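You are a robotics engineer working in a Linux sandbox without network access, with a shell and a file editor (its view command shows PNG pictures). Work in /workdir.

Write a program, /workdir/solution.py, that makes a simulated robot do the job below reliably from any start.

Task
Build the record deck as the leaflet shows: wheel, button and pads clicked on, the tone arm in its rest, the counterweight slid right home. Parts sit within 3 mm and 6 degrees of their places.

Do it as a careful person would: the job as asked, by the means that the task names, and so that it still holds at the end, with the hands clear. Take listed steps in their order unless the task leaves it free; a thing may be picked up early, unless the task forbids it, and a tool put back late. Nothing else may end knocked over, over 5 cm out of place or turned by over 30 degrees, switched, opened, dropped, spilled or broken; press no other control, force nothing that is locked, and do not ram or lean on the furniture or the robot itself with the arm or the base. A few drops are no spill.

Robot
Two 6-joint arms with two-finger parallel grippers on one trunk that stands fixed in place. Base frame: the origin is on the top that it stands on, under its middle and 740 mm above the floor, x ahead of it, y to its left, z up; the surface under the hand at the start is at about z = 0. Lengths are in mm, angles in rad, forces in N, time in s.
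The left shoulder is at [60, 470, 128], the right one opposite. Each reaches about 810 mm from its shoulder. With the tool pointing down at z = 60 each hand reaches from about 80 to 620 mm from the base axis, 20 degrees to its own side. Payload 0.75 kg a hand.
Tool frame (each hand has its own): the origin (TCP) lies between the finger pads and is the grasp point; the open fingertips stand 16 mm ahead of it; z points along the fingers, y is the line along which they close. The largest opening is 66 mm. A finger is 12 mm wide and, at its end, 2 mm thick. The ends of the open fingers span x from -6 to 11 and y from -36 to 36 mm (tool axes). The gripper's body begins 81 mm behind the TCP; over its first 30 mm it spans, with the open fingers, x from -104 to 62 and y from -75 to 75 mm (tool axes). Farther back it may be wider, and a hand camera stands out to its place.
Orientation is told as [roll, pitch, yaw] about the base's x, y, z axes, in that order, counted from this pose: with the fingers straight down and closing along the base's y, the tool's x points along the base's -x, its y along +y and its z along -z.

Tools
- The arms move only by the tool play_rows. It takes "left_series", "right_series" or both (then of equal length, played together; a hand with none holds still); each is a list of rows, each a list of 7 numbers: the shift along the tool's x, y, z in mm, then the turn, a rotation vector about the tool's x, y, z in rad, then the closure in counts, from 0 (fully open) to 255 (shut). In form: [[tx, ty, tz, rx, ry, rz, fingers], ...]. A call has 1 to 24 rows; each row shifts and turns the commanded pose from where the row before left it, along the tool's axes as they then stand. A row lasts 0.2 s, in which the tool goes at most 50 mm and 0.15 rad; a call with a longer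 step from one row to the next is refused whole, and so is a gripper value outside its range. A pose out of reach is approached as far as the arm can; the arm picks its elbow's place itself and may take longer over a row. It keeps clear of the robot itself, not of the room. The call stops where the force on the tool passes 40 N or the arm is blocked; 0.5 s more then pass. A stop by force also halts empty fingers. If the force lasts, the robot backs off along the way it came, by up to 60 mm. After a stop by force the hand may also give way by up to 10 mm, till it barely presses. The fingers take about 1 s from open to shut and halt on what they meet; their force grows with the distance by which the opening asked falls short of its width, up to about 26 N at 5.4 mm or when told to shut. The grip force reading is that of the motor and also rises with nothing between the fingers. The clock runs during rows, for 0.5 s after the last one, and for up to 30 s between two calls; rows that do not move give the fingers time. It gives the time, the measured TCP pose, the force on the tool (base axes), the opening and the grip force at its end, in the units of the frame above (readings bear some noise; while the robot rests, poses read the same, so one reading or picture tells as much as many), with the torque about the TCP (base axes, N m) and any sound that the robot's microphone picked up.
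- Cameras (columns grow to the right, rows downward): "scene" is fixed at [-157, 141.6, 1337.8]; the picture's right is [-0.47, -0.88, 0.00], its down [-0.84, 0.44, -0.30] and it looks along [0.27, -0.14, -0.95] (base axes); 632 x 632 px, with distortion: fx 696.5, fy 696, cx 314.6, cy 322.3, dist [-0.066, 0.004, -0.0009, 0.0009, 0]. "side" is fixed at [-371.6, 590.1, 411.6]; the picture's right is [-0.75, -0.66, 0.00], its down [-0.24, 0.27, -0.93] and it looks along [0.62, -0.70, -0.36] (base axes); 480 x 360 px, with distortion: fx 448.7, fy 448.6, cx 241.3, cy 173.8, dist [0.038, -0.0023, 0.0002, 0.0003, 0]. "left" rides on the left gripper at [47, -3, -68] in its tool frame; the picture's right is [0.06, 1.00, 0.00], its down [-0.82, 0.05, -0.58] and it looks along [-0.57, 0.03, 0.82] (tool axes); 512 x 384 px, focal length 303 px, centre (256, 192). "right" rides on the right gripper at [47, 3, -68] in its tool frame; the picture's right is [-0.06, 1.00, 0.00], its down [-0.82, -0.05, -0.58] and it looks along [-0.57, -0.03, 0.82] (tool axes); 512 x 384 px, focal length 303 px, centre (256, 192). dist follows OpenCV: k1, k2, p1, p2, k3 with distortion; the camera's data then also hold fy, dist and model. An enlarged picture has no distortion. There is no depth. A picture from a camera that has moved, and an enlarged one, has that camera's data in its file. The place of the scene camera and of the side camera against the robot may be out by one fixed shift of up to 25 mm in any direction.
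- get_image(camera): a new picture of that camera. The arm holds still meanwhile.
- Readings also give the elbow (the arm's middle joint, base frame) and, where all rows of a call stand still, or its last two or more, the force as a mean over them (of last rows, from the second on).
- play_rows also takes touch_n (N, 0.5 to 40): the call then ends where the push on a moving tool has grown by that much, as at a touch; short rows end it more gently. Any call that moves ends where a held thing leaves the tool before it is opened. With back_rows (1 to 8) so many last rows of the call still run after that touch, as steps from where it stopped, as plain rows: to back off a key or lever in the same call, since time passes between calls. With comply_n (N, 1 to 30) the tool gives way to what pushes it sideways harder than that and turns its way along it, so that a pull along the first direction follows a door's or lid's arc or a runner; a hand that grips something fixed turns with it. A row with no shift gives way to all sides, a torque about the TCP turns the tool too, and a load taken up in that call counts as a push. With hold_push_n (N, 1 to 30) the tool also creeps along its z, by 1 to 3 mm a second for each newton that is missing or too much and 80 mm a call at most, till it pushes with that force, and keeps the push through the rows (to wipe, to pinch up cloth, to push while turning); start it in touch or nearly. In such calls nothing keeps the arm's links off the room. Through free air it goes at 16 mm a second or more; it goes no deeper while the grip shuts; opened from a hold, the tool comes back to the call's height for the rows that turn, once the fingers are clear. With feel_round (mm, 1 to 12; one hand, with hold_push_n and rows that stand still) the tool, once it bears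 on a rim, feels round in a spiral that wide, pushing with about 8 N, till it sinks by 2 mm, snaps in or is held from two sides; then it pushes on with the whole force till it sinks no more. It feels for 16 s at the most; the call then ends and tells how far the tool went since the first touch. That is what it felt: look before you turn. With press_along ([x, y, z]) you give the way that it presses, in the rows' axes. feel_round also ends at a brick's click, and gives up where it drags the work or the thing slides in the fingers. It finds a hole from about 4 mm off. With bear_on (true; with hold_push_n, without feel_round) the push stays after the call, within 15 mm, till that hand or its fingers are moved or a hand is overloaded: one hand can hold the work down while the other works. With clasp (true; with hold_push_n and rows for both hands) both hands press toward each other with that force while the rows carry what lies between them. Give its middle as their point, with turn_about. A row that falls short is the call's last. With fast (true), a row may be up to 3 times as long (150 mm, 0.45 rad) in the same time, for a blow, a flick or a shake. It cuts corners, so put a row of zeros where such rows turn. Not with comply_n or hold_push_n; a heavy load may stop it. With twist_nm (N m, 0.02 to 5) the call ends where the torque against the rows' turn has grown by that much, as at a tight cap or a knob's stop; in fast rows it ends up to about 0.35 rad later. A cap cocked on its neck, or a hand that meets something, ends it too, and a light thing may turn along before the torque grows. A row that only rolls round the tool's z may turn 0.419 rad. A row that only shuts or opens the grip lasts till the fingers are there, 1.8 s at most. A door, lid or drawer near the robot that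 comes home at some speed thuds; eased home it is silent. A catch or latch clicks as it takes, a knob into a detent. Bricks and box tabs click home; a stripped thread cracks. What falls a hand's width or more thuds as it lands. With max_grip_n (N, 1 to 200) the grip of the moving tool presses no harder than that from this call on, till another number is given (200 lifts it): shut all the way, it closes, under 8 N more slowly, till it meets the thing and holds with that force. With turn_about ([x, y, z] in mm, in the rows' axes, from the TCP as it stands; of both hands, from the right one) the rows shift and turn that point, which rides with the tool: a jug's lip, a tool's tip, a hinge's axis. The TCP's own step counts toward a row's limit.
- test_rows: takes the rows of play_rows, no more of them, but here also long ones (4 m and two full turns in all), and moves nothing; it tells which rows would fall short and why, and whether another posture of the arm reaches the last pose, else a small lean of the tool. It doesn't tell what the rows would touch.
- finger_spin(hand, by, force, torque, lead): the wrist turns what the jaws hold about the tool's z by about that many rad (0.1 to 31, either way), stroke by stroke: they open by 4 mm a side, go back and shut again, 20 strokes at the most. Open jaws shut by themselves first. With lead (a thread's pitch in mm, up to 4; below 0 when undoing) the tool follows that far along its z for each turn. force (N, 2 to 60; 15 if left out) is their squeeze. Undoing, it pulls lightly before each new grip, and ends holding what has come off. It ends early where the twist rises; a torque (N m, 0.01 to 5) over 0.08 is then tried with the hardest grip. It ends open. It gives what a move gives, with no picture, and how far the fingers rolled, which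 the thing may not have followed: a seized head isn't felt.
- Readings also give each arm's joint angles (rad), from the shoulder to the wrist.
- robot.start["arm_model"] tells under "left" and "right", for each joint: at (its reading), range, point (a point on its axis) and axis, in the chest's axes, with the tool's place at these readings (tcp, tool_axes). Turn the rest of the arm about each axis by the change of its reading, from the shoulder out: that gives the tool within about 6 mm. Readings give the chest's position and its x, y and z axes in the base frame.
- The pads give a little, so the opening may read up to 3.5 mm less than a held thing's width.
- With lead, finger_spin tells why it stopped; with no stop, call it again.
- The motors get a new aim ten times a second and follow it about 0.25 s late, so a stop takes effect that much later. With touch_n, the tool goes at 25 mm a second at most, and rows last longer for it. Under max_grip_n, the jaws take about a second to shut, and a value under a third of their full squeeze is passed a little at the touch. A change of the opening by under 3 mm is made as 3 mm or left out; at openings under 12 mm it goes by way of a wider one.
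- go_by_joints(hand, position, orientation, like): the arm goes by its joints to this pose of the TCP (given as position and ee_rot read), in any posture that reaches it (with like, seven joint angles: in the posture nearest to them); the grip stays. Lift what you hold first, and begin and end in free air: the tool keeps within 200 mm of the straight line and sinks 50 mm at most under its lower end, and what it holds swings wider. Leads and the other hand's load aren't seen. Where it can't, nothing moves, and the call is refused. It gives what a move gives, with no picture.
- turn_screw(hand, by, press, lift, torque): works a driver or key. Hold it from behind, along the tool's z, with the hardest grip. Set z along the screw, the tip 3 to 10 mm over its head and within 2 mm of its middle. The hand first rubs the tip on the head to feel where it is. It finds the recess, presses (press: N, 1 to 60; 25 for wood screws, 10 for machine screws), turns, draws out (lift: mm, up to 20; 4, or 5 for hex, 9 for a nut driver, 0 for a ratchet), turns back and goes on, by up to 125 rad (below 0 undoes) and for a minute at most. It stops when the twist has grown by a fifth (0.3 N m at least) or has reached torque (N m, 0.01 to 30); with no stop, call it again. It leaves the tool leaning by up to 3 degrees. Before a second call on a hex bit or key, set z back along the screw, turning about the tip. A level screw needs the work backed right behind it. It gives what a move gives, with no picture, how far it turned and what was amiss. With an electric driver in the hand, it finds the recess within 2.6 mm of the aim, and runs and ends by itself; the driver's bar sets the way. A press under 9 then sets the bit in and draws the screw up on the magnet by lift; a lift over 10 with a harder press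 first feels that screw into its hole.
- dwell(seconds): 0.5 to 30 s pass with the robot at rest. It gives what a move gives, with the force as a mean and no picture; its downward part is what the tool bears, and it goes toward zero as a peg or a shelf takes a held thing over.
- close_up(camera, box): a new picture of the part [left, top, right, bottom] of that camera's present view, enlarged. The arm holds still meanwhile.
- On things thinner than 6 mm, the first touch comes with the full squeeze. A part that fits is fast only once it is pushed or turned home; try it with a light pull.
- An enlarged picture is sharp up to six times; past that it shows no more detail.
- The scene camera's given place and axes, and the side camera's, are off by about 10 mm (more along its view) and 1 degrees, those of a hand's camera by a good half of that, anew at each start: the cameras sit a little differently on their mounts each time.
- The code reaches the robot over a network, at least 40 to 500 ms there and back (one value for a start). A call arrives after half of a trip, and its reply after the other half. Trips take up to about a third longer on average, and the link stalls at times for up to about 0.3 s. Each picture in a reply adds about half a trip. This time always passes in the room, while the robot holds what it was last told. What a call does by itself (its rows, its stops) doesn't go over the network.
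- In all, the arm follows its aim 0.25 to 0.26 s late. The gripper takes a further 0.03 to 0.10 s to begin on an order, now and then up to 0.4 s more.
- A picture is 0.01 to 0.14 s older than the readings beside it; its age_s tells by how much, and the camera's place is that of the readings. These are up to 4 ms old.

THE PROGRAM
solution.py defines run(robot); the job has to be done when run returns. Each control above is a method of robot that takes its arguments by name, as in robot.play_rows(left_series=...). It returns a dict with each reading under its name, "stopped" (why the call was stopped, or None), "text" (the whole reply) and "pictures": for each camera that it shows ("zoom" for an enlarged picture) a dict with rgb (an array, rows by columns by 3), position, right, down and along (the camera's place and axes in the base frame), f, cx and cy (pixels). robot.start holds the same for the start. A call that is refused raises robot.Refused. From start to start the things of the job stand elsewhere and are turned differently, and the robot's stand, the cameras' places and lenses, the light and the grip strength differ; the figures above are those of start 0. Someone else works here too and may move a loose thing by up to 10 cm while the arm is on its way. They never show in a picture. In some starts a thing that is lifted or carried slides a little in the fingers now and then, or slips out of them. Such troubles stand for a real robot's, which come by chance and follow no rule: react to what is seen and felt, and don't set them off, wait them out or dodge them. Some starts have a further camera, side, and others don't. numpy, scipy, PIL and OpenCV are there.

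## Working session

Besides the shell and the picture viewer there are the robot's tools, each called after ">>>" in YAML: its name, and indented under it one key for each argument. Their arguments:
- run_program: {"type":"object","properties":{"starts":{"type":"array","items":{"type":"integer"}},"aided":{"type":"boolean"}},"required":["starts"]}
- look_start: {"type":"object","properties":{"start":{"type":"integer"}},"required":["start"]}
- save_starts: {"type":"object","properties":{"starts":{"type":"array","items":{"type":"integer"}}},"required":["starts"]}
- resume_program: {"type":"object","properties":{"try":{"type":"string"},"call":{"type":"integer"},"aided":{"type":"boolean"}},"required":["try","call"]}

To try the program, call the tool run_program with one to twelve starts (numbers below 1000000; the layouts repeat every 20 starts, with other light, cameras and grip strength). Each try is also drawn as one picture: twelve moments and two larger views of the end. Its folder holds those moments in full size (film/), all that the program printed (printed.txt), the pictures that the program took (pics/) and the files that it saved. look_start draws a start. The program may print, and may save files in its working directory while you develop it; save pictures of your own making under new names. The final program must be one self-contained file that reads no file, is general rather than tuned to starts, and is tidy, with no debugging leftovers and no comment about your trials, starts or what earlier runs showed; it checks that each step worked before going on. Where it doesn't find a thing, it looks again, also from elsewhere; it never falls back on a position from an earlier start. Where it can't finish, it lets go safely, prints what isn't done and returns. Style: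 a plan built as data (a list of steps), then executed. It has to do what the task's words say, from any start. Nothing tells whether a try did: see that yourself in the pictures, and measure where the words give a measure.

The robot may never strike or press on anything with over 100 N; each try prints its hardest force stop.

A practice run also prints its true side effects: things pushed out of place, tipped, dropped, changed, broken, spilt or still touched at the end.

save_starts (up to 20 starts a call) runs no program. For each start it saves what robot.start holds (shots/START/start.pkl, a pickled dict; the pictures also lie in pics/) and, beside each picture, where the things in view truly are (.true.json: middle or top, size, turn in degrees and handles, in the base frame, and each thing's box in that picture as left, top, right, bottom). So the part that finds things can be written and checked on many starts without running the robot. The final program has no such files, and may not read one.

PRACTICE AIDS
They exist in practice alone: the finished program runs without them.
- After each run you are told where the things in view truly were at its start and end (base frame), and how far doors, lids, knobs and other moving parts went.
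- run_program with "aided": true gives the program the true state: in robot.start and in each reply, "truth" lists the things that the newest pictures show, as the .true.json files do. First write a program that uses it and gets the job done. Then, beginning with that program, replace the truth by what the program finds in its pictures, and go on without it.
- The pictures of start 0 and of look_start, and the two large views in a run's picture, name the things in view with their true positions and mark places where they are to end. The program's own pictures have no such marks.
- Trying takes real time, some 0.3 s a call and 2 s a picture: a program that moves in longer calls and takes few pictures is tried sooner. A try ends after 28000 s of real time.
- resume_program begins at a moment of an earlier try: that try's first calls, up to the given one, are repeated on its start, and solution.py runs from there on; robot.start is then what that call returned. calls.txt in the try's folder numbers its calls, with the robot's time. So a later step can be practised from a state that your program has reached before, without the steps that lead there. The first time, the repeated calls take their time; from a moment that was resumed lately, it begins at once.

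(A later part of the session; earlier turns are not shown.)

```bash
cd /workdir; sed -n 105,264p runs/042_start131/log.txt | cut -c1-210
```

```text
== pad 2 fit_part clock 612.6 cpu 158
 confirm #377 s0.72 d(0.1 -2.3 0.6 -0.2 -0.7 -0.1) v43  
 inspect #382 s0.63 h8 d(3.4 1.6 -4.2 1.5 0.4 -1.5) v44 open 19.0 
take #382  left cost 11.0 lean 34 w22 op40 short0 tool(7.4 0.0 14.4) 
refit #386 s0.73 d(0.8 -1.8 0.8 -0.3 0.5 30.0) v45 rot(-0.6 -0.5 -0.2) 
inspect #388 s0.62 h9 d(0.3 0.4 0.1 -0.0 0.0 -0.0) v46 open 19.0 
 settle #391  (1.1 -0.7 5.1) (0.0 0.0 5.8) 
 inspect #393 s0.63 h9 d(0.3 0.4 0.2 0.1 -0.1 -0.0) v47 open 20.9 
 refit #394 s0.69 d(-1.2 -1.0 1.2 2.0 -2.2 29.5) v48 rot(2.2 -2.3 -0.7) 
 inspect #396 s0.64 h9 d(0.3 0.4 0.1 0.0 -0.0 0.0) v49 open 20.9 
 refit #397 s0.72 d(-0.2 -0.4 1.5 0.1 -2.3 29.5) v50 rot(3.7 -3.0 -1.1) 
slip_on #397  False (2.9 0.7 1.7) (1.7 0.9 0.5) F(-0.4 -0.2 -0.5) 
inspect #399 s0.68 h9 d(0.3 0.3 0.1 -0.0 0.1 0.0) v51 open 20.9 
refit #403 s0.72 d(2.0 1.4 1.1 -3.7 1.3 29.7) v52 rot(0.6 -0.3 -1.3) 
inspect #405 s0.66 h9 d(0.3 0.3 0.0 0.0 0.0 0.0) v53 open 20.9 
 settle #410  (0.6 0.3 5.6) (-0.3 0.6 6.3) (-0.1 -0.4 6.1) (-0.2 0.3 6.1) 
 inspect #412 s0.64 h9 d(0.3 0.4 0.0 0.1 -0.0 -0.0) v54 open 20.9 
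 refit #413 s0.70 d(-1.9 -1.2 1.6 2.2 -3.1 29.5) v55 rot(3.6 -2.3 -1.8) 
 inspect #415 s0.66 h9 d(0.3 0.4 0.0 0.0 0.0 0.0) v56 open 20.9 
 refit #416 s0.72 d(-0.2 -0.5 1.5 -0.1 -3.1 29.5) v57 rot(4.9 -3.2 -2.2) 
slip_on #416  False (3.0 0.4 2.1) (1.8 0.4 0.9) F(0.7 -2.2 1.1) 
inspect #418 s0.66 h9 d(0.3 0.3 0.0 -0.0 0.1 0.0) v58 open 20.9 
refit #422 s0.73 d(1.0 1.5 1.1 -5.1 1.4 30.1) v59 rot(0.3 -0.1 -2.1) 
inspect #425 s0.67 h9 d(0.3 0.3 0.0 -0.0 0.0 0.0) v60 open 20.9 
 settle #428  (0.1 0.8 3.4) (-0.1 0.1 3.7) 
 inspect #431 s0.66 h9 d(0.3 0.3 0.0 0.0 -0.0 -0.0) v61 open 20.9 
 refit #432 s0.72 d(-1.7 -1.3 1.4 2.9 -3.7 29.3) v62 rot(4.1 -2.6 -2.8) 
slip_on #432  False (2.8 -0.4 2.1) (2.0 0.2 0.5) F(2.2 -5.2 1.1) 
inspect #434 s0.67 h9 d(0.3 0.3 0.0 -0.0 0.0 0.0) v63 open 20.9 
refit #438 s0.71 d(0.9 1.1 1.4 -4.0 1.3 29.8) v64 rot(0.4 0.1 -2.8) 
inspect #441 s0.67 h9 d(0.3 0.3 0.0 0.0 0.0 -0.0) v65 open 20.9 
 settle #444  (-0.6 0.1 7.1) (0.2 -0.3 6.8) 
 inspect #446 s0.64 h9 d(0.3 0.3 0.0 0.1 -0.0 -0.0) v66 open 20.9 
 refit #447 s0.71 d(-1.2 -1.9 1.4 3.2 -3.9 29.7) v67 rot(4.4 -2.5 -3.1) 
slip_on #447  False (3.3 1.0 0.4) F(-2.0 2.2 -1.0) 
inspect #449 s0.67 h9 d(0.3 0.3 0.0 -0.0 0.0 0.0) v68 open 20.9 
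refit #453 s0.73 d(1.2 1.3 1.4 -4.5 1.1 30.4) v69 rot(0.3 0.0 -2.7) 
inspect #456 s0.66 h9 d(0.3 0.3 0.0 0.0 0.0 0.0) v70 open 20.9 
 settle #460  (0.3 -1.1 7.7) (0.2 -0.5 8.0) (0.1 0.0 7.9) 
 inspect #462 s0.66 h9 d(0.3 0.4 0.0 0.1 -0.1 -0.0) v71 open 20.9 
 refit #463 s0.71 d(-2.1 -1.8 1.1 2.6 -3.0 29.1) v72 rot(3.6 -2.0 -3.6) 
slip_on #463  False (2.7 0.7 0.7) F(2.0 -2.5 1.4) 
inspect #465 s0.66 h9 d(0.3 0.3 0.0 -0.0 0.1 0.0) v73 open 20.9 
refit #469 s0.74 d(1.3 2.0 0.9 -3.3 0.7 30.2) v74 rot(0.5 -0.1 -3.7) 
inspect #472 s0.69 h9 d(0.2 0.4 0.0 -0.0 0.0 0.0) v75 open 20.9 
 settle #474  (0.1 -0.0 6.3) 
 inspect #476 s0.65 h9 d(0.2 0.4 -0.0 0.0 -0.0 -0.0) v76 open 20.9 
 refit #477 s0.73 d(-1.4 -2.2 1.5 3.0 -3.6 29.8) v77 rot(4.3 -2.4 -3.8) 
slip_on #477  False (3.8 0.4 0.7) F(-1.7 1.3 -0.5) 
inspect #479 s0.68 h9 d(0.2 0.4 0.0 0.0 0.0 0.0) v78 open 20.9 
refit #482 s0.73 d(1.3 2.1 1.6 -4.1 0.9 30.2) v79 rot(0.5 -0.1 -3.6) 
inspect #485 s0.68 h9 d(0.3 0.3 0.0 0.0 0.0 -0.0) v80 open 20.9 
 settle #491  (0.8 0.4 7.9) (0.6 0.2 8.1) (-0.7 -0.0 9.1) (0.2 -0.5 8.7) (-0.2 -0.2 9.2) 
 inspect #494 s0.66 h9 d(0.3 0.3 0.0 0.1 -0.0 -0.0) v81 open 20.9 
 refit #495 s0.71 d(-2.0 -1.4 1.6 2.5 -3.6 29.2) v82 rot(3.9 -2.6 -4.4) 
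slip_on #495  False (2.3 -0.3 1.5) (1.5 0.3 0.2) F(0.4 -3.0 0.6) 
inspect #497 s0.68 h9 d(0.3 0.3 0.0 -0.0 0.1 0.0) v83 open 20.9 
refit #501 s0.71 d(1.8 1.2 1.1 -3.6 1.2 29.7) v84 rot(0.5 0.0 -4.6) 
inspect #504 s0.67 h9 d(0.3 0.3 -0.0 0.0 0.0 0.0) v85 open 20.9 
 settle #509  (-0.3 -0.4 5.7) (-0.3 -0.4 6.0) (-0.3 -0.6 6.3) (0.1 -0.1 6.3) 
 inspect #511 s0.64 h9 d(0.3 0.3 0.0 0.1 -0.0 -0.0) v86 open 20.9 
 refit #512 s0.71 d(-2.4 -2.2 1.5 2.8 -3.4 29.6) v87 rot(4.1 -2.1 -5.0) 
slip_on #512  False (4.1 0.8 0.7) F(0.4 -1.6 0.7) 
inspect #514 s0.67 h9 d(0.3 0.3 0.0 -0.0 0.0 0.0) v88 open 20.9 
PRINT pad 2: it doesn't slip onto its seat
back_off #518   
inspect #519 s0.66 h9 d(0.3 0.3 -0.0 -0.0 0.0 0.0) v89 open 20.9 
refit #522 s0.73 d(2.3 2.4 1.5 -3.9 0.8 30.3) v90 rot(0.4 -0.0 -4.9) 
inspect #525 s0.66 h9 d(0.3 0.3 0.0 0.0 0.0 -0.0) v91 open 20.9 
 settle #532  (0.3 0.4 6.4) (-0.7 1.0 6.9) (-0.2 -0.6 7.3) (-0.3 -0.7 7.6) (-0.2 -0.6 7.9) (-0.2 -0.4 7.8) 
 inspect #534 s0.63 h9 d(0.3 0.3 0.0 0.0 -0.0 -0.0) v92 open 20.9 
 refit #535 s0.71 d(-1.7 -2.1 1.5 2.9 -3.4 29.4) v93 rot(4.1 -2.2 -5.5) 
slip_on #535  False (4.0 1.2 0.6) F(-0.8 0.1 0.6) 
inspect #537 s0.67 h9 d(0.3 0.3 0.0 -0.0 0.0 0.0) v94 open 20.9 
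refit #541 s0.75 d(2.6 2.2 2.8 -4.2 1.1 30.1) v95 rot(0.4 -0.1 -5.5) 
inspect #544 s0.67 h9 d(0.3 0.3 0.0 0.0 0.0 0.0) v96 open 20.9 
 settle #548  (0.6 0.7 6.6) (-0.4 0.0 7.5) (0.2 0.2 7.2) 
 inspect #550 s0.65 h9 d(0.4 0.3 0.0 0.1 -0.1 -0.0) v97 open 20.9 
 refit #551 s0.70 d(-2.2 -2.0 1.4 2.7 -3.6 29.1) v98 rot(4.0 -2.4 -6.4) 
slip_on #551  False (4.1 0.8 0.6) F(-1.2 1.5 -1.2) 
inspect #553 s0.67 h9 d(0.3 0.3 0.0 -0.0 0.1 0.0) v99 open 20.9 
refit #557 s0.74 d(1.8 1.2 2.1 -4.0 1.0 30.5) v100 rot(0.4 -0.1 -5.9) 
inspect #560 s0.67 h9 d(0.3 0.3 0.0 0.0 0.0 0.0) v101 open 20.9 
 settle #562  (-0.0 -0.4 6.2) 
 inspect #564 s0.66 h9 d(0.3 0.3 0.0 0.1 -0.1 -0.0) v102 open 20.9 
 refit #565 s0.72 d(-1.8 -1.8 1.7 3.4 -3.8 29.4) v103 rot(4.8 -2.5 -6.4) 
slip_on #565  False (3.8 1.0 0.9) F(1.1 -2.5 0.3) 
inspect #567 s0.67 h9 d(0.3 0.3 0.0 -0.0 0.1 0.0) v104 open 20.9 
refit #571 s0.73 d(2.1 1.9 1.6 -4.5 1.0 30.0) v105 rot(0.5 -0.0 -6.7) 
inspect #574 s0.67 h9 d(0.3 0.3 0.0 -0.0 0.0 0.0) v106 open 20.9 
 settle #578  (-0.2 0.4 3.6) (-0.4 0.6 3.7) (-0.1 0.1 3.4) 
 inspect #580 s0.65 h9 d(0.3 0.3 0.0 0.0 -0.0 -0.0) v107 open 20.9 
 refit #581 s0.71 d(-1.8 -1.8 1.4 3.3 -4.2 29.8) v108 rot(4.8 -2.7 -6.9) 
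slip_on #581  False (4.0 0.9 0.7) F(-1.0 1.0 0.4) 
inspect #583 s0.68 h9 d(0.3 0.3 0.0 -0.0 0.0 0.0) v109 open 20.9 
refit #587 s0.73 d(2.1 1.5 1.9 -4.6 1.2 30.4) v110 rot(0.5 -0.0 -6.6) 
inspect #590 s0.67 h9 d(0.3 0.3 0.0 0.0 0.0 0.0) v111 open 20.9 
 settle #593  (-0.1 0.5 6.3) (0.2 0.3 6.4) 
 inspect #595 s0.64 h9 d(0.3 0.3 0.0 0.0 -0.0 -0.0) v112 open 20.9 
 refit #596 s0.71 d(-1.2 -1.1 1.4 2.6 -2.7 29.5) v113 rot(3.7 -1.5 -7.2) 
 inspect #598 s0.66 h9 d(0.3 0.3 0.0 0.0 0.0 0.0) v114 open 20.9 
 refit #599 s0.72 d(-0.6 -0.2 1.6 -0.1 -3.5 29.8) v115 rot(5.0 -2.8 -7.2) 
slip_on #599  False (2.8 0.5 1.9) (1.8 0.3 0.5) F(1.4 -4.1 1.3) 
inspect #601 s0.68 h9 d(0.3 0.3 0.0 -0.0 0.0 0.0) v116 open 20.9 
refit #605 s0.73 d(2.1 1.7 1.7 -4.9 1.5 30.4) v117 rot(0.3 0.1 -7.1) 
inspect #608 s0.67 h9 d(0.3 0.3 0.0 -0.0 0.0 0.0) v118 open 20.9 
 settle #610  (0.2 -0.2 6.3) 
 inspect #612 s0.66 h9 d(0.4 0.3 0.0 0.0 -0.0 -0.0) v119 open 20.9 
 refit #613 s0.69 d(-1.9 -1.6 1.4 2.6 -3.6 29.3) v120 rot(3.8 -2.3 -7.7) 
slip_on #613  False (3.6 1.0 0.4) F(-2.7 1.5 -0.3) 
inspect #615 s0.67 h9 d(0.3 0.3 0.0 -0.0 0.0 0.0) v121 open 20.9 
refit #619 s0.74 d(1.8 1.6 1.5 -3.5 1.1 30.3) v122 rot(0.6 -0.1 -7.5) 
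inspect #622 s0.68 h9 d(0.3 0.3 0.0 -0.0 0.0 -0.0) v123 open 20.9 
 settle #625  (0.2 0.4 5.7) (-0.1 0.4 6.3) 
 inspect #627 s0.63 h9 d(0.4 0.3 0.0 0.1 -0.1 -0.0) v124 open 20.9 
 refit #628 s0.71 d(-1.8 -1.8 1.4 1.8 -2.6 29.4) v125 rot(3.0 -1.6 -8.1) 
 inspect #630 s0.65 h9 d(0.3 0.3 0.0 0.0 0.0 0.0) v126 open 20.9 
 refit #631 s0.73 d(-0.0 -0.3 1.3 0.4 -2.9 29.7) v127 rot(4.7 -2.5 -8.3) 
slip_on #631  False (2.4 0.4 1.7) (1.6 0.5 0.3) F(0.5 -3.4 0.1) 
inspect #633 s0.67 h9 d(0.3 0.3 0.0 -0.0 0.1 0.0) v128 open 20.9 
refit #637 s0.72 d(1.8 2.0 1.4 -4.5 1.2 30.3) v129 rot(0.5 0.1 -8.2) 
inspect #640 s0.68 h9 d(0.3 0.3 0.0 -0.0 0.0 0.0) v130 open 20.9 
 settle #644  (-0.3 -0.3 7.1) (0.1 -1.1 7.3) (0.0 0.0 7.6) 
 inspect #646 s0.65 h9 d(0.4 0.3 0.0 0.0 -0.1 -0.0) v131 open 20.9 
 refit #647 s0.71 d(-2.1 -1.2 1.4 2.1 -4.0 29.4) v132 rot(3.6 -2.7 -8.8) 
slip_on #647  False (1.8 0.1 0.3) F(-1.7 2.0 -1.0) 
inspect #649 s0.68 h9 d(0.3 0.3 0.0 -0.0 0.0 0.0) v133 open 20.9 
PRINT pad 2: it doesn't slip onto its seat
back_off #653   
inspect #654 s0.69 h9 d(0.4 0.3 -0.0 -0.0 0.0 0.0) v134 open 20.9 
  let go at (-440.4 -134.7 -97.2) rot(-6.9 0.2 173.8) F(-0.9 0.7 4.3)
  confirm #661 s0.72 d(0.8 0.8 0.8 -0.2 0.1 0.0) v135  
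 set_down #661   
put_aside #661   
 confirm #664 s0.67 d(-0.6 1.2 -0.0 0.0 0.0 -0.0) v136  
 inspect #669 s0.57 h8 d(0.1 -0.1 -0.8 0.2 0.0 0.3) v137 open 18.6 
take #669  left cost 9.4 lean 12 w22 op40 short0 tool(5.3 0.0 17.4) 
refit #673 s0.70 d(1.3 0.7 0.9 -3.6 1.6 29.9) v138 rot(0.3 -0.2 -8.8) 
inspect #677 s0.62 h9 d(0.3 -0.0 -0.2 -0.0 0.1 -0.0) v139 open 18.6 
 settle #684  (0.3 -0.5 6.2) (0.3 -0.5 6.3) (-0.6 -0.2 6.5) (-0.9 -0.3 6.7) (-1.0 0.0 6.9) (0.6 0.2 6.8) 
 inspect #686 s0.63 h9 d(0.4 -0.0 -0.1 0.0 0.1 -0.0) v140 open 20.5 
 refit #687 s0.69 d(0.3 1.1 0.8 -0.1 -0.2 30.2) v141 rot(0.6 -0.3 -8.6) 
slip_on #687  True (0.7 0.9 -4.9) F(-1.1 3.2 -2.4) 
settle #693  (0.7 -1.1 4.2) (1.3 0.4 1.5) (0.6 0.0 1.8) (0.6 0.2 2.0) (0.2 -0.6 2.5) (0.2 -0.6 3.0) 
let go at (0.2 -0.6 3.0) rot(0.4 2.8 -69.1) F(1.1 -5.3 1.6)
 refit #697 s0.69 d(0.0 -0.0 0.7 0.6 0.5 29.0) v142 rot(0.3 0.6 -1.2) 
standing_out #697 s0.75 d(-0.0 0.2 1.3 -0.2 0.2 0.0) v143 1.3 
 approach #700  left cost 1.0 q(-45.1 21.1 94.1 -30.8 62.5 -86.9) 
 settle #706  (0.0 -0.7 5.7) (0.6 -0.8 5.7) (0.2 0.8 5.8) (-0.2 0.7 6.2) (-0.0 1.0 6.3) (0.2 -0.7 6.5) 
 drive #708  (0.3 -0.1 2.0) (0.1 -0.2 -0.9) F(0.3 0.3 -1.0) 
  approach #712  right cost 0.1 q(66.3 22.7 83.1 2.5 73.4 -140.8) 
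  settle #718  (-0.7 0.2 7.1) (-0.4 0.0 7.2) (1.0 0.1 7.4) (0.5 0.5 7.8) (-0.2 -0.6 8.2) (0.8 -0.5 8.3) 
   # 723 play_rows | heard: snap
  drive #723  (0.0 -0.6 19.4) (-0.2 -0.7 18.4) (0.4 -0.3 18.0)4 (0.9 -0.4 15.3)9 (1.1 -0.4 14.2)9 F(-0.8 -3.2 8.3) 
 press #724   
 drive #725   F(2.4 -2.8 2.6) 
 face #729   
press_braced #729   
 refit #731 s0.69 d(-1.8 -1.7 0.2 -0.4 -0.1 31.1) v144 rot(-0.4 0.5 -0.1) 
standing_out #731 s0.71 d(-0.5 0.7 -0.5 0.1 0.0 -0.0) v145 -0.5 
```

```bash
cd /workdir; cat dev/exp_pinch.py; ls dev; cat src/80_shop.py; cat src/55_bench.py
```

```text
def experiment(robot):
    robot.start=dict(robot.start,pictures={n:robot.get_image(camera=n)["pictures"][n] for n in SHOULDER})
    h=Hand(robot,'right'); T0=h.tool; h.closure=closure_for(49); h.travel(h.joints_for(shifted(T0,10*Z),h.q))
    def state():
        t=robot.get_image(camera='right')['truth']; t=t if isinstance(t,list) else t.get('things',t)
        g=lambda n:next((x for x in t if n in x['name']),None)
        a=g('tone arm'); return '%.0f/%.0f/%.0f'%(a['centre'][2],a['yaw'],g('weight')['centre'][0]) if a else '?'
    out=[]
    try:
        for dz in CFG['dz']:
            out.append('\ndz %.1f:'%dz)
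            for dx in CFG['dx']:
                G=shifted(T0@pose((dx,0,0)),dz*Z); goal=pose(G[:3,3]); rider=inv(G)@goal
                h.move((shifted(G,6*Z),30)); h.settle(rider,goal); h.move((G,25)); m=h.miss(rider,goal)
                out.append('[x%.1f z%.1f'%((inv(T0)@h.tool)[0,3],h.tool[2,3]-T0[2,3]))
                h.set_opening(0); h.ease(np.zeros(6),h.light_joints(Z)); out.append('w%.1f '%h.opening+state())
                h.set_opening(49); out.append(state()+']')
    except Setback as e: out.append('STOP '+str(e)[:90])
    _print(' '.join(out))
aid.py
cal0.py
cal2.py
calib1.py
calib3.py
calib4.py
calib5.py
calls.py
cfg.json
data.py
exp1.py
exp10.py
exp11.py
exp2.py
exp3.py
exp4.py
exp5.py
exp6.py
exp7.py
exp8.py
exp9.py
exp_body.py
exp_common.py
exp_pinch.py
finger1.py
finger2.py
flip1.py
fread.py
fric1.py
fric2.py
insp1.py
insp2.py
kfit.py
lib.py
mock.py
ov1.py
ov2.py
parts1.py
parts2.py
parts3.py
plan1.py
plan2.py
plinth0.py
plinth1.py
rst.py
srch1.py
srch2.py
strokes.py
sv.py
sv2.py
sv3.py
sv4.py
sv5.py
svl.py
t1.py
t2.py
tips.py
trace.py
world.py
zero.py
# ---------------------------------------------------------------- the robot at its bench

PARKED = {"left": pose((330, 560, 260), TOOL_DOWN), "right": pose((330, -560, 260), TOOL_DOWN)}
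# By how much a piece of the deck may have tilted and turned since it was last seen.
PLAY = {"plinth": (1e-4, 0.6 * DEG), "platter": (1.2 * DEG, 2 * DEG), "tone arm": (1e-4, 0.6 * DEG)}


class Shop:
    """Both hands and what is known of the bench."""

    def __init__(self, robot):
        self.robot, self.bench = robot, Bench()
        self.hands = [Hand(robot, name) for name in SHOULDER]
        self.mishaps = (Setback, robot.Refused, np.linalg.LinAlgError)

    def park(self, hand, beside=()):
        if norm(hand.tool[:3, 3] - PARKED[hand.name][:3, 3]) > 40:
            hand.transit(hand.posture(PARKED[hand.name]), self.bench.relief(hand.load, beside=beside))

    def go(self, hand, T, near=None, beside=()):
        """Takes a hand to a pose, beside the other arm if that is given, or else with that one out of the way."""
        q = hand.posture(T, near)
        if q is None:
            raise Setback(f"the {hand.name} arm can't get there")
        for other in self.hands:
            if other is not hand and not beside:
                self.park(other)
        hand.transit(q, self.bench.relief(hand.load, beside=beside))

    def calibrate(self):
        """Has each hand look at the plinth from several sides, and from more of them while its views disagree."""
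        calibration, unsure = Calibration(self.hands, self.bench["plinth"].T), self.hands
        for farther in (0, 30, 60):
            for hand, ((x, y), yaw, lean, distance) in itertools.product(unsure, CALIBRATION_VIEWS):
                point = apply(self.bench["plinth"].T, (x, y if hand.name == "left" else -y, 0))
                with contextlib.suppress(Setback):
                    self.go(hand, hand.viewpoint(point, (yaw + farther / 3) * DEG, lean * DEG, distance + farther))
                    calibration.views.append((hand, hand.look()))
            unsure = calibration.work_out()
            if not unsure:
                for name in ("plinth", *FURNITURE):
                    self.bench.place(name, calibration.plinth @ inv(calibration.guess) @ self.bench[name].T)
                return
        raise Setback("the hands' cameras can't be calibrated")

    def face(self, point, distance=190):
        """Takes the nearer hand, opened wide, to where its camera looks down on a point; gives that hand."""
        relief = self.bench.relief()
        for hand in sorted(self.hands, key=lambda hand: norm(point - SHOULDER[hand.name])):
            for lean, yaw, farther in itertools.product((-15, 5, 25, -35), (0, 40, -40, 90, -90), (0, 40)):
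                T = hand.viewpoint(point, yaw * DEG, lean * DEG, distance + farther)
                q = hand.posture(T)
                if q is not None and strain(q) < 2 and hand.is_clear(q, q, relief, 18, 22):
                    hand.set_opening(FULL_OPENING)
                    self.go(hand, T)
                    return hand
        raise Setback("no hand can look there")

    def confirm(self, part, hand):
        """Measures a loose part from where the hand is; it has to be about where it was, either way round."""
        view, kind = hand.look(around(part.corners, 10)), kind_of(part.name)
        hidden, middle = hidden_by(self.bench.others(part)), part.corners.mean(axis=0)
        upright = abs(part.T[2, 2]) > 0.999
        slack = spread(3, (0.4 if upright else 3) * DEG, (1e-4 if upright and kind.is_round else 4 * DEG), rise=1.2)

        def settled(T):
            starts = (T, slide(part.shape, [T], view, 10, 0.7, hidden))
            return max((fit(part.shape, start, [view], slack, 3, 0.6, hidden, middle) for start in starts),
                       key=lambda f: f.evidence)

        rated = [(10, settled(part.T))] + ([(0, settled(part.T @ kind.flip))] if kind.is_round else [])
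        best = max(rated, key=lambda r: r[0] + r[1].evidence)[1]
        if best.support < 0.35:
            raise Setback("it isn't where it was")
        part.T = best.T

    def refit(self, thing, views, point, *ignored):
        """Measures anew where a piece of the deck is near a point, in one view after another; the deck shifts with it.

        The platter may have spun, and tipped toward that point.
        """
        hidden, T = hidden_by(self.bench.others(thing, *ignored)), thing.T
        tilt, yaw = PLAY.get(thing.name, (1e-4, 1e-4))
        about = apply(inv(T), point)

        def settled(starts, view, reach=2, step=0.8):
            slack = spread(1.5, tilt, yaw, rise=0.6)
            fits = (fit(thing.shape, start, [view], slack, reach, step, hidden, apply(T, about)) for start in starts)
            return max(fits, key=lambda f: f.evidence)

        starts = [T]
        if thing.name == "platter":
            axis, about = unit(np.cross(Z, about)), np.zeros(3)
            turns = [T @ pose(rotation=turn(Z * angle * DEG)) for angle in range(-30, 31, 5)]
            spun = settled(turns, views[0], step=2).T
            starts = [spun] + [T @ pose(rotation=turn(axis * angle * DEG) @ turn(Z * spin))
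                               for spin in (0, turn_of(inv(T) @ spun)[2]) for angle in (0, -2.5, 2.5, 5)]
        for view in views:
            best = settled(starts, view)
            if best.support < 0.4 and view is views[0]:
                turns = [T @ pose(rotation=turn(Z * k * yaw)) for k in range(-6, 7)]
                start = level_with(T, slide(thing.shape, turns, view, 15, 1, hidden), view)
                best = max(best, settled([start], view, reach=3), key=lambda f: f.evidence)
            if best.support < 0.2:
                raise Setback(f"the {thing.name} isn't where it was")
            T, starts, tilt, yaw = best.T, [best.T], min(tilt, 0.1 * DEG), min(yaw, 0.2 * DEG)
        shift = (T[:3, 3] - thing.T[:3, 3]) * (1, 1, 0)
        self.bench.place("plinth", shifted(self.bench["plinth"].T, shift))
        self.bench.place(thing.name, pose(thing.T[:3, 3], T[:3, :3]))
# ---------------------------------------------------------------- what stands on the bench

class Thing:
    def __init__(self, name, shape, T):
        self.name, self.shape, self.T = name, shape, T

    @property
    def corners(self):
        return apply(self.T, self.shape.corners)


def around(points, margin):
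    return (np.reshape(points, (-1, 1, 3)) + margin * np.vstack([np.eye(3), -np.eye(3)])).reshape(-1, 3)


def hidden_by(things):
    """A test of which points these things hide from an eye."""
    def hidden(points, eye):
        found = np.zeros(len(points), bool)
        rays = unit(eye - points)
        for thing in things:
            corners = thing.corners
            middle, radius = corners.mean(axis=0), norm(np.ptp(corners, axis=0)) / 2
            ahead = ((middle - points) * rays).sum(axis=1)
            near = (np.linalg.norm(np.cross(middle - points, rays), axis=1) < radius) & (ahead > -radius) & ~found
            if near.any():
                starts = points + rays * np.maximum(ahead - radius, 0)[:, None]
                found[near] = thing.shape.hides(apply(inv(thing.T), starts[near]), apply(inv(thing.T), eye),
                                                max(1, radius / 45))
        return found
    return hidden


class Relief:
    """How high things stand over each square millimetre of the table, widened by some margins."""

    CORNER, SIZE = np.array([-150, -750]), np.array([950, 1500])
    MARGINS = (2, 4, 7, 11, 18)

    def __init__(self, things):
        pieces = [apply(t.T, corners) for t in things for solid in t.shape.solids for corners in solid.pieces()]
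        height = np.zeros(self.SIZE[::-1], np.uint16)
        for corners in sorted(pieces, key=lambda c: c[:, 2].max()):
            hull = cv2.convexHull(np.round(corners[:, :2] - self.CORNER).astype(np.int32))
            cv2.fillConvexPoly(height, hull, max(0, round(corners[:, 2].max())))
        self.maps = {m: cv2.dilate(height, cv2.getStructuringElement(cv2.MORPH_ELLIPSE, (2 * m + 1, 2 * m + 1)))
                     for m in self.MARGINS}

    def floor(self):
        """The height of what is broad enough to lie on."""
        return cv2.erode(cv2.morphologyEx(self.maps[2], cv2.MORPH_OPEN, np.ones((41, 41))), np.ones((9, 9)))

    def under(self, points, margin):
        x, y = (points[:, :2] - self.CORNER + 0.5).astype(int).T
        return (self.maps[margin] if margin else self.floor).take(y * self.SIZE[0] + x, mode="clip").astype(float)

    def gap(self, points, margin):
        """The least height of some points over what lies within a margin of them."""
        return float((points[:, 2] - self.under(points, margin)).min())

    def room(self, points, gap=1.0):
        """The widest margin that the points keep."""
        kept = 0
        for margin in self.MARGINS:
            if self.gap(points, margin) < gap:
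                break
            kept = margin
        return kept


class Bench(dict):
    """The things on the table by their names, and the steps by which some are seated on others."""

    def __init__(self):
        super().__init__()
        self.seated = {}

    def add(self, name, shape, T):
        self[name] = Thing(name, shape, T)

    def others(self, *things):
        return [thing for thing in self.values() if thing not in things]

    def relief(self, *without, beside=()):
        return Relief([*self.others(*without), *beside])

    def home(self, name):
        """Where a seated thing belongs."""
        return self[self.seated[name].onto].T @ self.seated[name].seat

    def place(self, name, T):
        """Notes where a thing is; what is seated on it goes along."""
        change, self[name].T = T @ inv(self[name].T), T
        for step in self.seated.values():
            if step.onto == name:
                self.place(step.part, change @ self[step.part].T)


@functools.lru_cache(None)
def gripper_points(opening):
    ends, roots = fingers(opening).solids[:2], fingers(opening).solids[2:]
    palm = [points + 3 * normals for points, normals in (solid.skin(12) for solid in PALM.solids)]
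    return np.vstack([s.skin(3.5)[0] for s in ends] + [s.skin(9)[0] for s in roots] + palm)


def link_points(hand, q):
    """Points round the forearm and the wrist."""
    places = chain(hand, q)[0]
    line = np.vstack([np.linspace(places[2], places[4], 12), np.linspace(places[4], places[5], 5)[:2]])
    return (line[:, None] + 36 * np.array([X, -X, Y, -Y, -Z])).reshape(-1, 3)
```

```bash
cd /workdir; cat src/82_survey.py; ls runs/042_start131 | grep -v "^v" ; ls runs/047_start203 runs/048_start203 runs/053_start203| head -40; sed -n 575,610p runs/046_start203/calls.txt; cat runs/046_start203/printed.txt
```

```text
# ---------------------------------------------------------------- finding out where everything is

TABLE_SPOTS = np.array([(x, y, 0.0) for x in range(-20, 661, 20) for y in range(-560, 561, 20)])
# What has to be kept clear of before it has been seen: parts anywhere, and something tall at the far side.
ANY_PART = block((-100, -700, 0), (790, 700, 90))
ANY_STAND = block((600, -330, 0), (790, 330, 280))
# Where the other big things are looked for, from the plinth; how far round that; the support that they need.
FURNITURE = {"left board": (LEFT_BOARD, (30, 280), 90, 0.45), "right board": (RIGHT_BOARD, (30, -280), 90, 0.4),
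             "leaflet": (LEAFLET, (290, 0), 150, 0.3)}
# What one more view of a spot is worth, by the number of views that show it already.
VIEW_WORTH = np.array([1, 0.3, 0.06, 0.02])


def in_sight(view, points, relief):
    """Which points a view shows from steeply above, with nothing in the way."""
    rays = (view.eye - points) / (view.eye - points)[:, 2:]
    seen = view.shows(view.pixels(points), 12) & (np.hypot(rays[:, 0], rays[:, 1]) < 0.9)
    for rise in (12, 25, 50, 90, 160, 240):
        seen &= relief.under(points + rise * rays, 2) < points[:, 2] + rise
    return seen


class Survey:
    """Looks over the bench, and keeps the top views that it has taken."""

    def __init__(self, shop):
        self.shop, self.bench, self.views = shop, shop.bench, []

    def look_over(self, points, weights, count, distance=330):
        """Takes up to so many top views, from where they show most that is new of some weighted points."""
        relief, sights, offers = self.bench.relief(), self.bench.relief(self.bench.get("unseen")), []
        for hand in self.shop.hands:
            hand.set_opening(FULL_OPENING)
            outlook = hand.outlook()
            for x, y, yaw in itertools.product(range(100, 581, 80), range(-560, 561, 80), (0, 50, -50)):
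                T = hand.viewpoint(np.array([x, y, 0]), yaw * DEG, -15 * DEG, distance)
                q, outlook.camera = hand.posture(T), T @ hand.mount()
                if q is not None and strain(q) < 2 and hand.is_clear(q, q, relief, 18, 22):
                    offers.append((hand, T, outlook.eye, in_sight(outlook, points, sights)))
        eyes, chosen = [view.eye for view in self.views], []
        counts = sum((in_sight(view, points, sights) for view in self.views if view.eye[2] < distance),
                     np.zeros(len(points), int))
        for _ in range(count):
            worth = weights * VIEW_WORTH[np.minimum(counts, 3)]
            offers = [offer for offer in offers if all(norm(offer[2] - eye) > 80 for eye in eyes)]
            best = max(offers, key=lambda offer: worth @ offer[3], default=None)
            if best is None or worth @ best[3] < 0.005 * weights.sum():
                break
            eyes, chosen, counts = eyes + [best[2]], chosen + [best], counts + best[3]
        for hand, T, *_ in sorted(chosen, key=lambda offer: (offer[0].name, offer[2][1])):
            with contextlib.suppress(Setback):
                self.shop.go(hand, T)
                self.views.append(hand.mosaic())

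    def look_round(self, things, reach, count, **options):
        """Looks over the table within a reach of some things, the nearest part of it first."""
        points = TABLE_SPOTS + np.outer(self.bench.relief(self.bench.get("unseen")).under(TABLE_SPOTS, 0) + 12, Z)
        beyond = [abs(points - thing.corners.mean(axis=0)) - np.ptp(thing.corners, axis=0) / 2 for thing in things]
        weights = ramp(np.linalg.norm(np.maximum(beyond, 0)[..., :2], axis=2).min(axis=0), reach, reach / 3)
        self.look_over(points[weights > 0], weights[weights > 0], count, **options)

    def lay_out(self):
        """Tells whether the plinth, the boards and the leaflet are each found, roughly, in one of the views."""
        def found(name, shape, near, reach, support):
            rough = [(sweep(shape, near, [view], reach, 15 * DEG, 5).T, view) for view in self.views]
            best, view = max(((sweep(shape, T, [view], 30, 4 * DEG, 3, rise=20), view) for T, view in rough),
                             key=lambda pair: pair[0].evidence)
            if best.support > support:
                self.bench.add(name, shape, level_with(near, best.T, view))
            return best.support > support

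        return found("plinth", PLINTH, pose((300, 0, DECK_HEIGHT)), 170, 0.48) and all(
            found(name, shape, self.bench["plinth"].T @ pose((*place, -DECK_HEIGHT)), *more)
            for name, (shape, place, *more) in FURNITURE.items())

    def overview(self):
        """Finds the big things with the scene camera, or else with the hands from high above."""
        self.bench.add("post", POST, np.eye(4))
        self.bench.add("unseen", Shape(ANY_PART, ANY_STAND), np.eye(4))
        for hand in self.shop.hands:
            self.bench.add(hand.name + " base", ARM_BASE, pose(SHOULDER[hand.name] * (1, 1, 0)))
        for hand in self.shop.hands:
            with contextlib.suppress(Setback):
                self.shop.park(hand)
        height, width = np.shape(self.shop.robot.start["pictures"]["scene"]["rgb"])[:2]
        picture = self.shop.robot.close_up(camera="scene", box=[0, 0, width, height])["pictures"]["zoom"]
        self.views.append(top_view([View(picture)], np.array([-50, -650]), np.array([1050, 650]), 0.7))
        for _ in range(3):
            if self.lay_out():
                self.views.clear()
                return self.bench.add("unseen", Shape(ANY_PART), np.eye(4))
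            self.look_round([Thing("middle", PLINTH, pose((350, 0, 0)))], 400, 3, distance=430)
        raise Setback("the plinth, the boards and the leaflet aren't all seen")

    def find(self, parts, near):
        """Finds loose parts in views taken ever farther round some things, each in two views if that can be had.

        Gives those that stay missing.
        """
        unseen = self.bench.get("unseen")
        for reach, count in ((170, 3), (220, 4), (400, 5), (900, 6), (900, 6), (0, 0)):
            missing, leads = place_parts(parts, self.bench.others(*parts, unseen), self.views)
            self.bench.update((part.name, part) for part in parts if part not in missing)
            if missing:
                if leads:
                    self.look_over(np.array(leads), np.ones(len(leads)), min(count, 2), distance=240)
                if count:
                    self.look_round(near, reach, count)
                continue
            middles, sights = np.array([part.corners.mean(axis=0) for part in parts]), self.bench.relief(*parts, unseen)
            seldom, before = sum(in_sight(view, middles, sights) for view in self.views) < 2, len(self.views)
            if seldom.any() and 0 < reach < 900:
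                self.look_over(middles[seldom], np.ones(seldom.sum()), min(count, seldom.sum()))
            if len(self.views) == before:
                break
            parts = list(itertools.compress(parts, seldom))
        return missing

    def measure(self, thing):
        """Fits a board or the leaflet to the views, in which it may lie far from where it seemed to be."""
        swept = functools.partial(sweep, thing.shape, views=self.views, hidden=hidden_by([self.bench["plinth"]]))
        rough = swept(swept(thing.T, reach=90, yaw=5 * DEG, step=4).T, reach=25, yaw=DEG, step=3).T
        best = max((swept(T, reach=14, yaw=1.5 * DEG, step=2) for T in (thing.T, rough)), key=lambda f: f.evidence)
        thing.T = best.T if best.support > 0.28 else thing.T

    def take_stock(self):
        """Measures the big things and finds all parts."""
        boards = [self.bench["left board"], self.bench["right board"]]
        self.look_round(boards, 170, 7)
        for name in FURNITURE:
            self.measure(self.bench[name])
        held = {name: self.bench[board].T @ place for name, (board, place, _) in HOLDERS.items()}
        missing = self.find([Thing(step.part, kind_of(step.part).shape, held.get(step.part)) for step in PLAN], boards)
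        if missing:
            raise Setback("not found: " + ", ".join(part.name for part in missing))
        del self.bench["unseen"]

    def locate(self, part):
        """Finds a part anew, and any other loose one that is seen to have left its place."""
        loose = [self.bench[step.part] for step in PLAN if step.part not in (*self.bench.seated, part.name)]
        self.look_round([part], 150, 2)
        gone = []
        for thing in loose:
            middle, hidden = thing.corners.mean(axis=0), hidden_by(self.bench.others(thing, part))
            views = [view for view in self.views if in_sight(view, middle[None], self.bench.relief(thing, part))[0]]
            if views and fit(thing.shape, thing.T, views, spread(1.5, 2 * DEG), 2.5, 1.2, hidden, middle).support < 0.3:
                gone.append(thing)
        if part in self.find([part, *gone], [part, *gone]):
            raise Setback("it isn't found")
calls.pkl
calls.txt
film
film.png
locate301.pkl
log.txt
pics
printed.txt
solution.py
survey.pkl
runs/047_start203:
a.png
b.png
calls.txt
film
film.png
pics
printed.txt
solution.py

runs/048_start203:
a.png
b.png
calls.txt
film
film.png
pics
printed.txt
solution.py

runs/053_start203:
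calls.pkl
calls.txt
film
film.png
log.txt
pics
printed.txt
solution.py
575 989.1 s play_rows
576 991.3 s play_rows
577 991.4 s close_up
578 991.5 s get_image
579 993.4 s play_rows
580 995.2 s go_by_joints
581 997.2 s play_rows
582 999.2 s play_rows
583 1001.3 s play_rows
584 1002.7 s play_rows
585 1004.0 s play_rows
586 1006.0 s play_rows
587 1006.8 s play_rows
588 1007.6 s go_by_joints
589 1008.5 s go_by_joints
590 1009.4 s play_rows
591 1011.6 s play_rows
592 1013.0 s play_rows
593 1014.5 s go_by_joints
594 1014.5 s close_up
595 1014.7 s get_image
596 1016.3 s play_rows
597 1017.3 s go_by_joints
598 1017.4 s close_up
599 1017.6 s get_image
600 1019.1 s go_by_joints
601 1020.0 s go_by_joints
602 1021.2 s play_rows
603 1022.1 s play_rows
604 1023.8 s go_by_joints
605 1024.0 s close_up
606 1024.1 s close_up
607 1024.3 s close_up
608 1024.4 s close_up
609 1026.0 s go_by_joints
610 1026.1 s close_up
weight: stopped in row 1 (right hand): the force on the tool passed its limit at 42 N (the readings are from after the stop); the commanded pose is now the measured one
weight: it isn't on its seat
weight: it isn't found
weight: it isn't found
weight: it isn't found
weight: it isn't found
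weight: it isn't found
Stopped, as the weight can't be put in its place. Not in place: weight.
```

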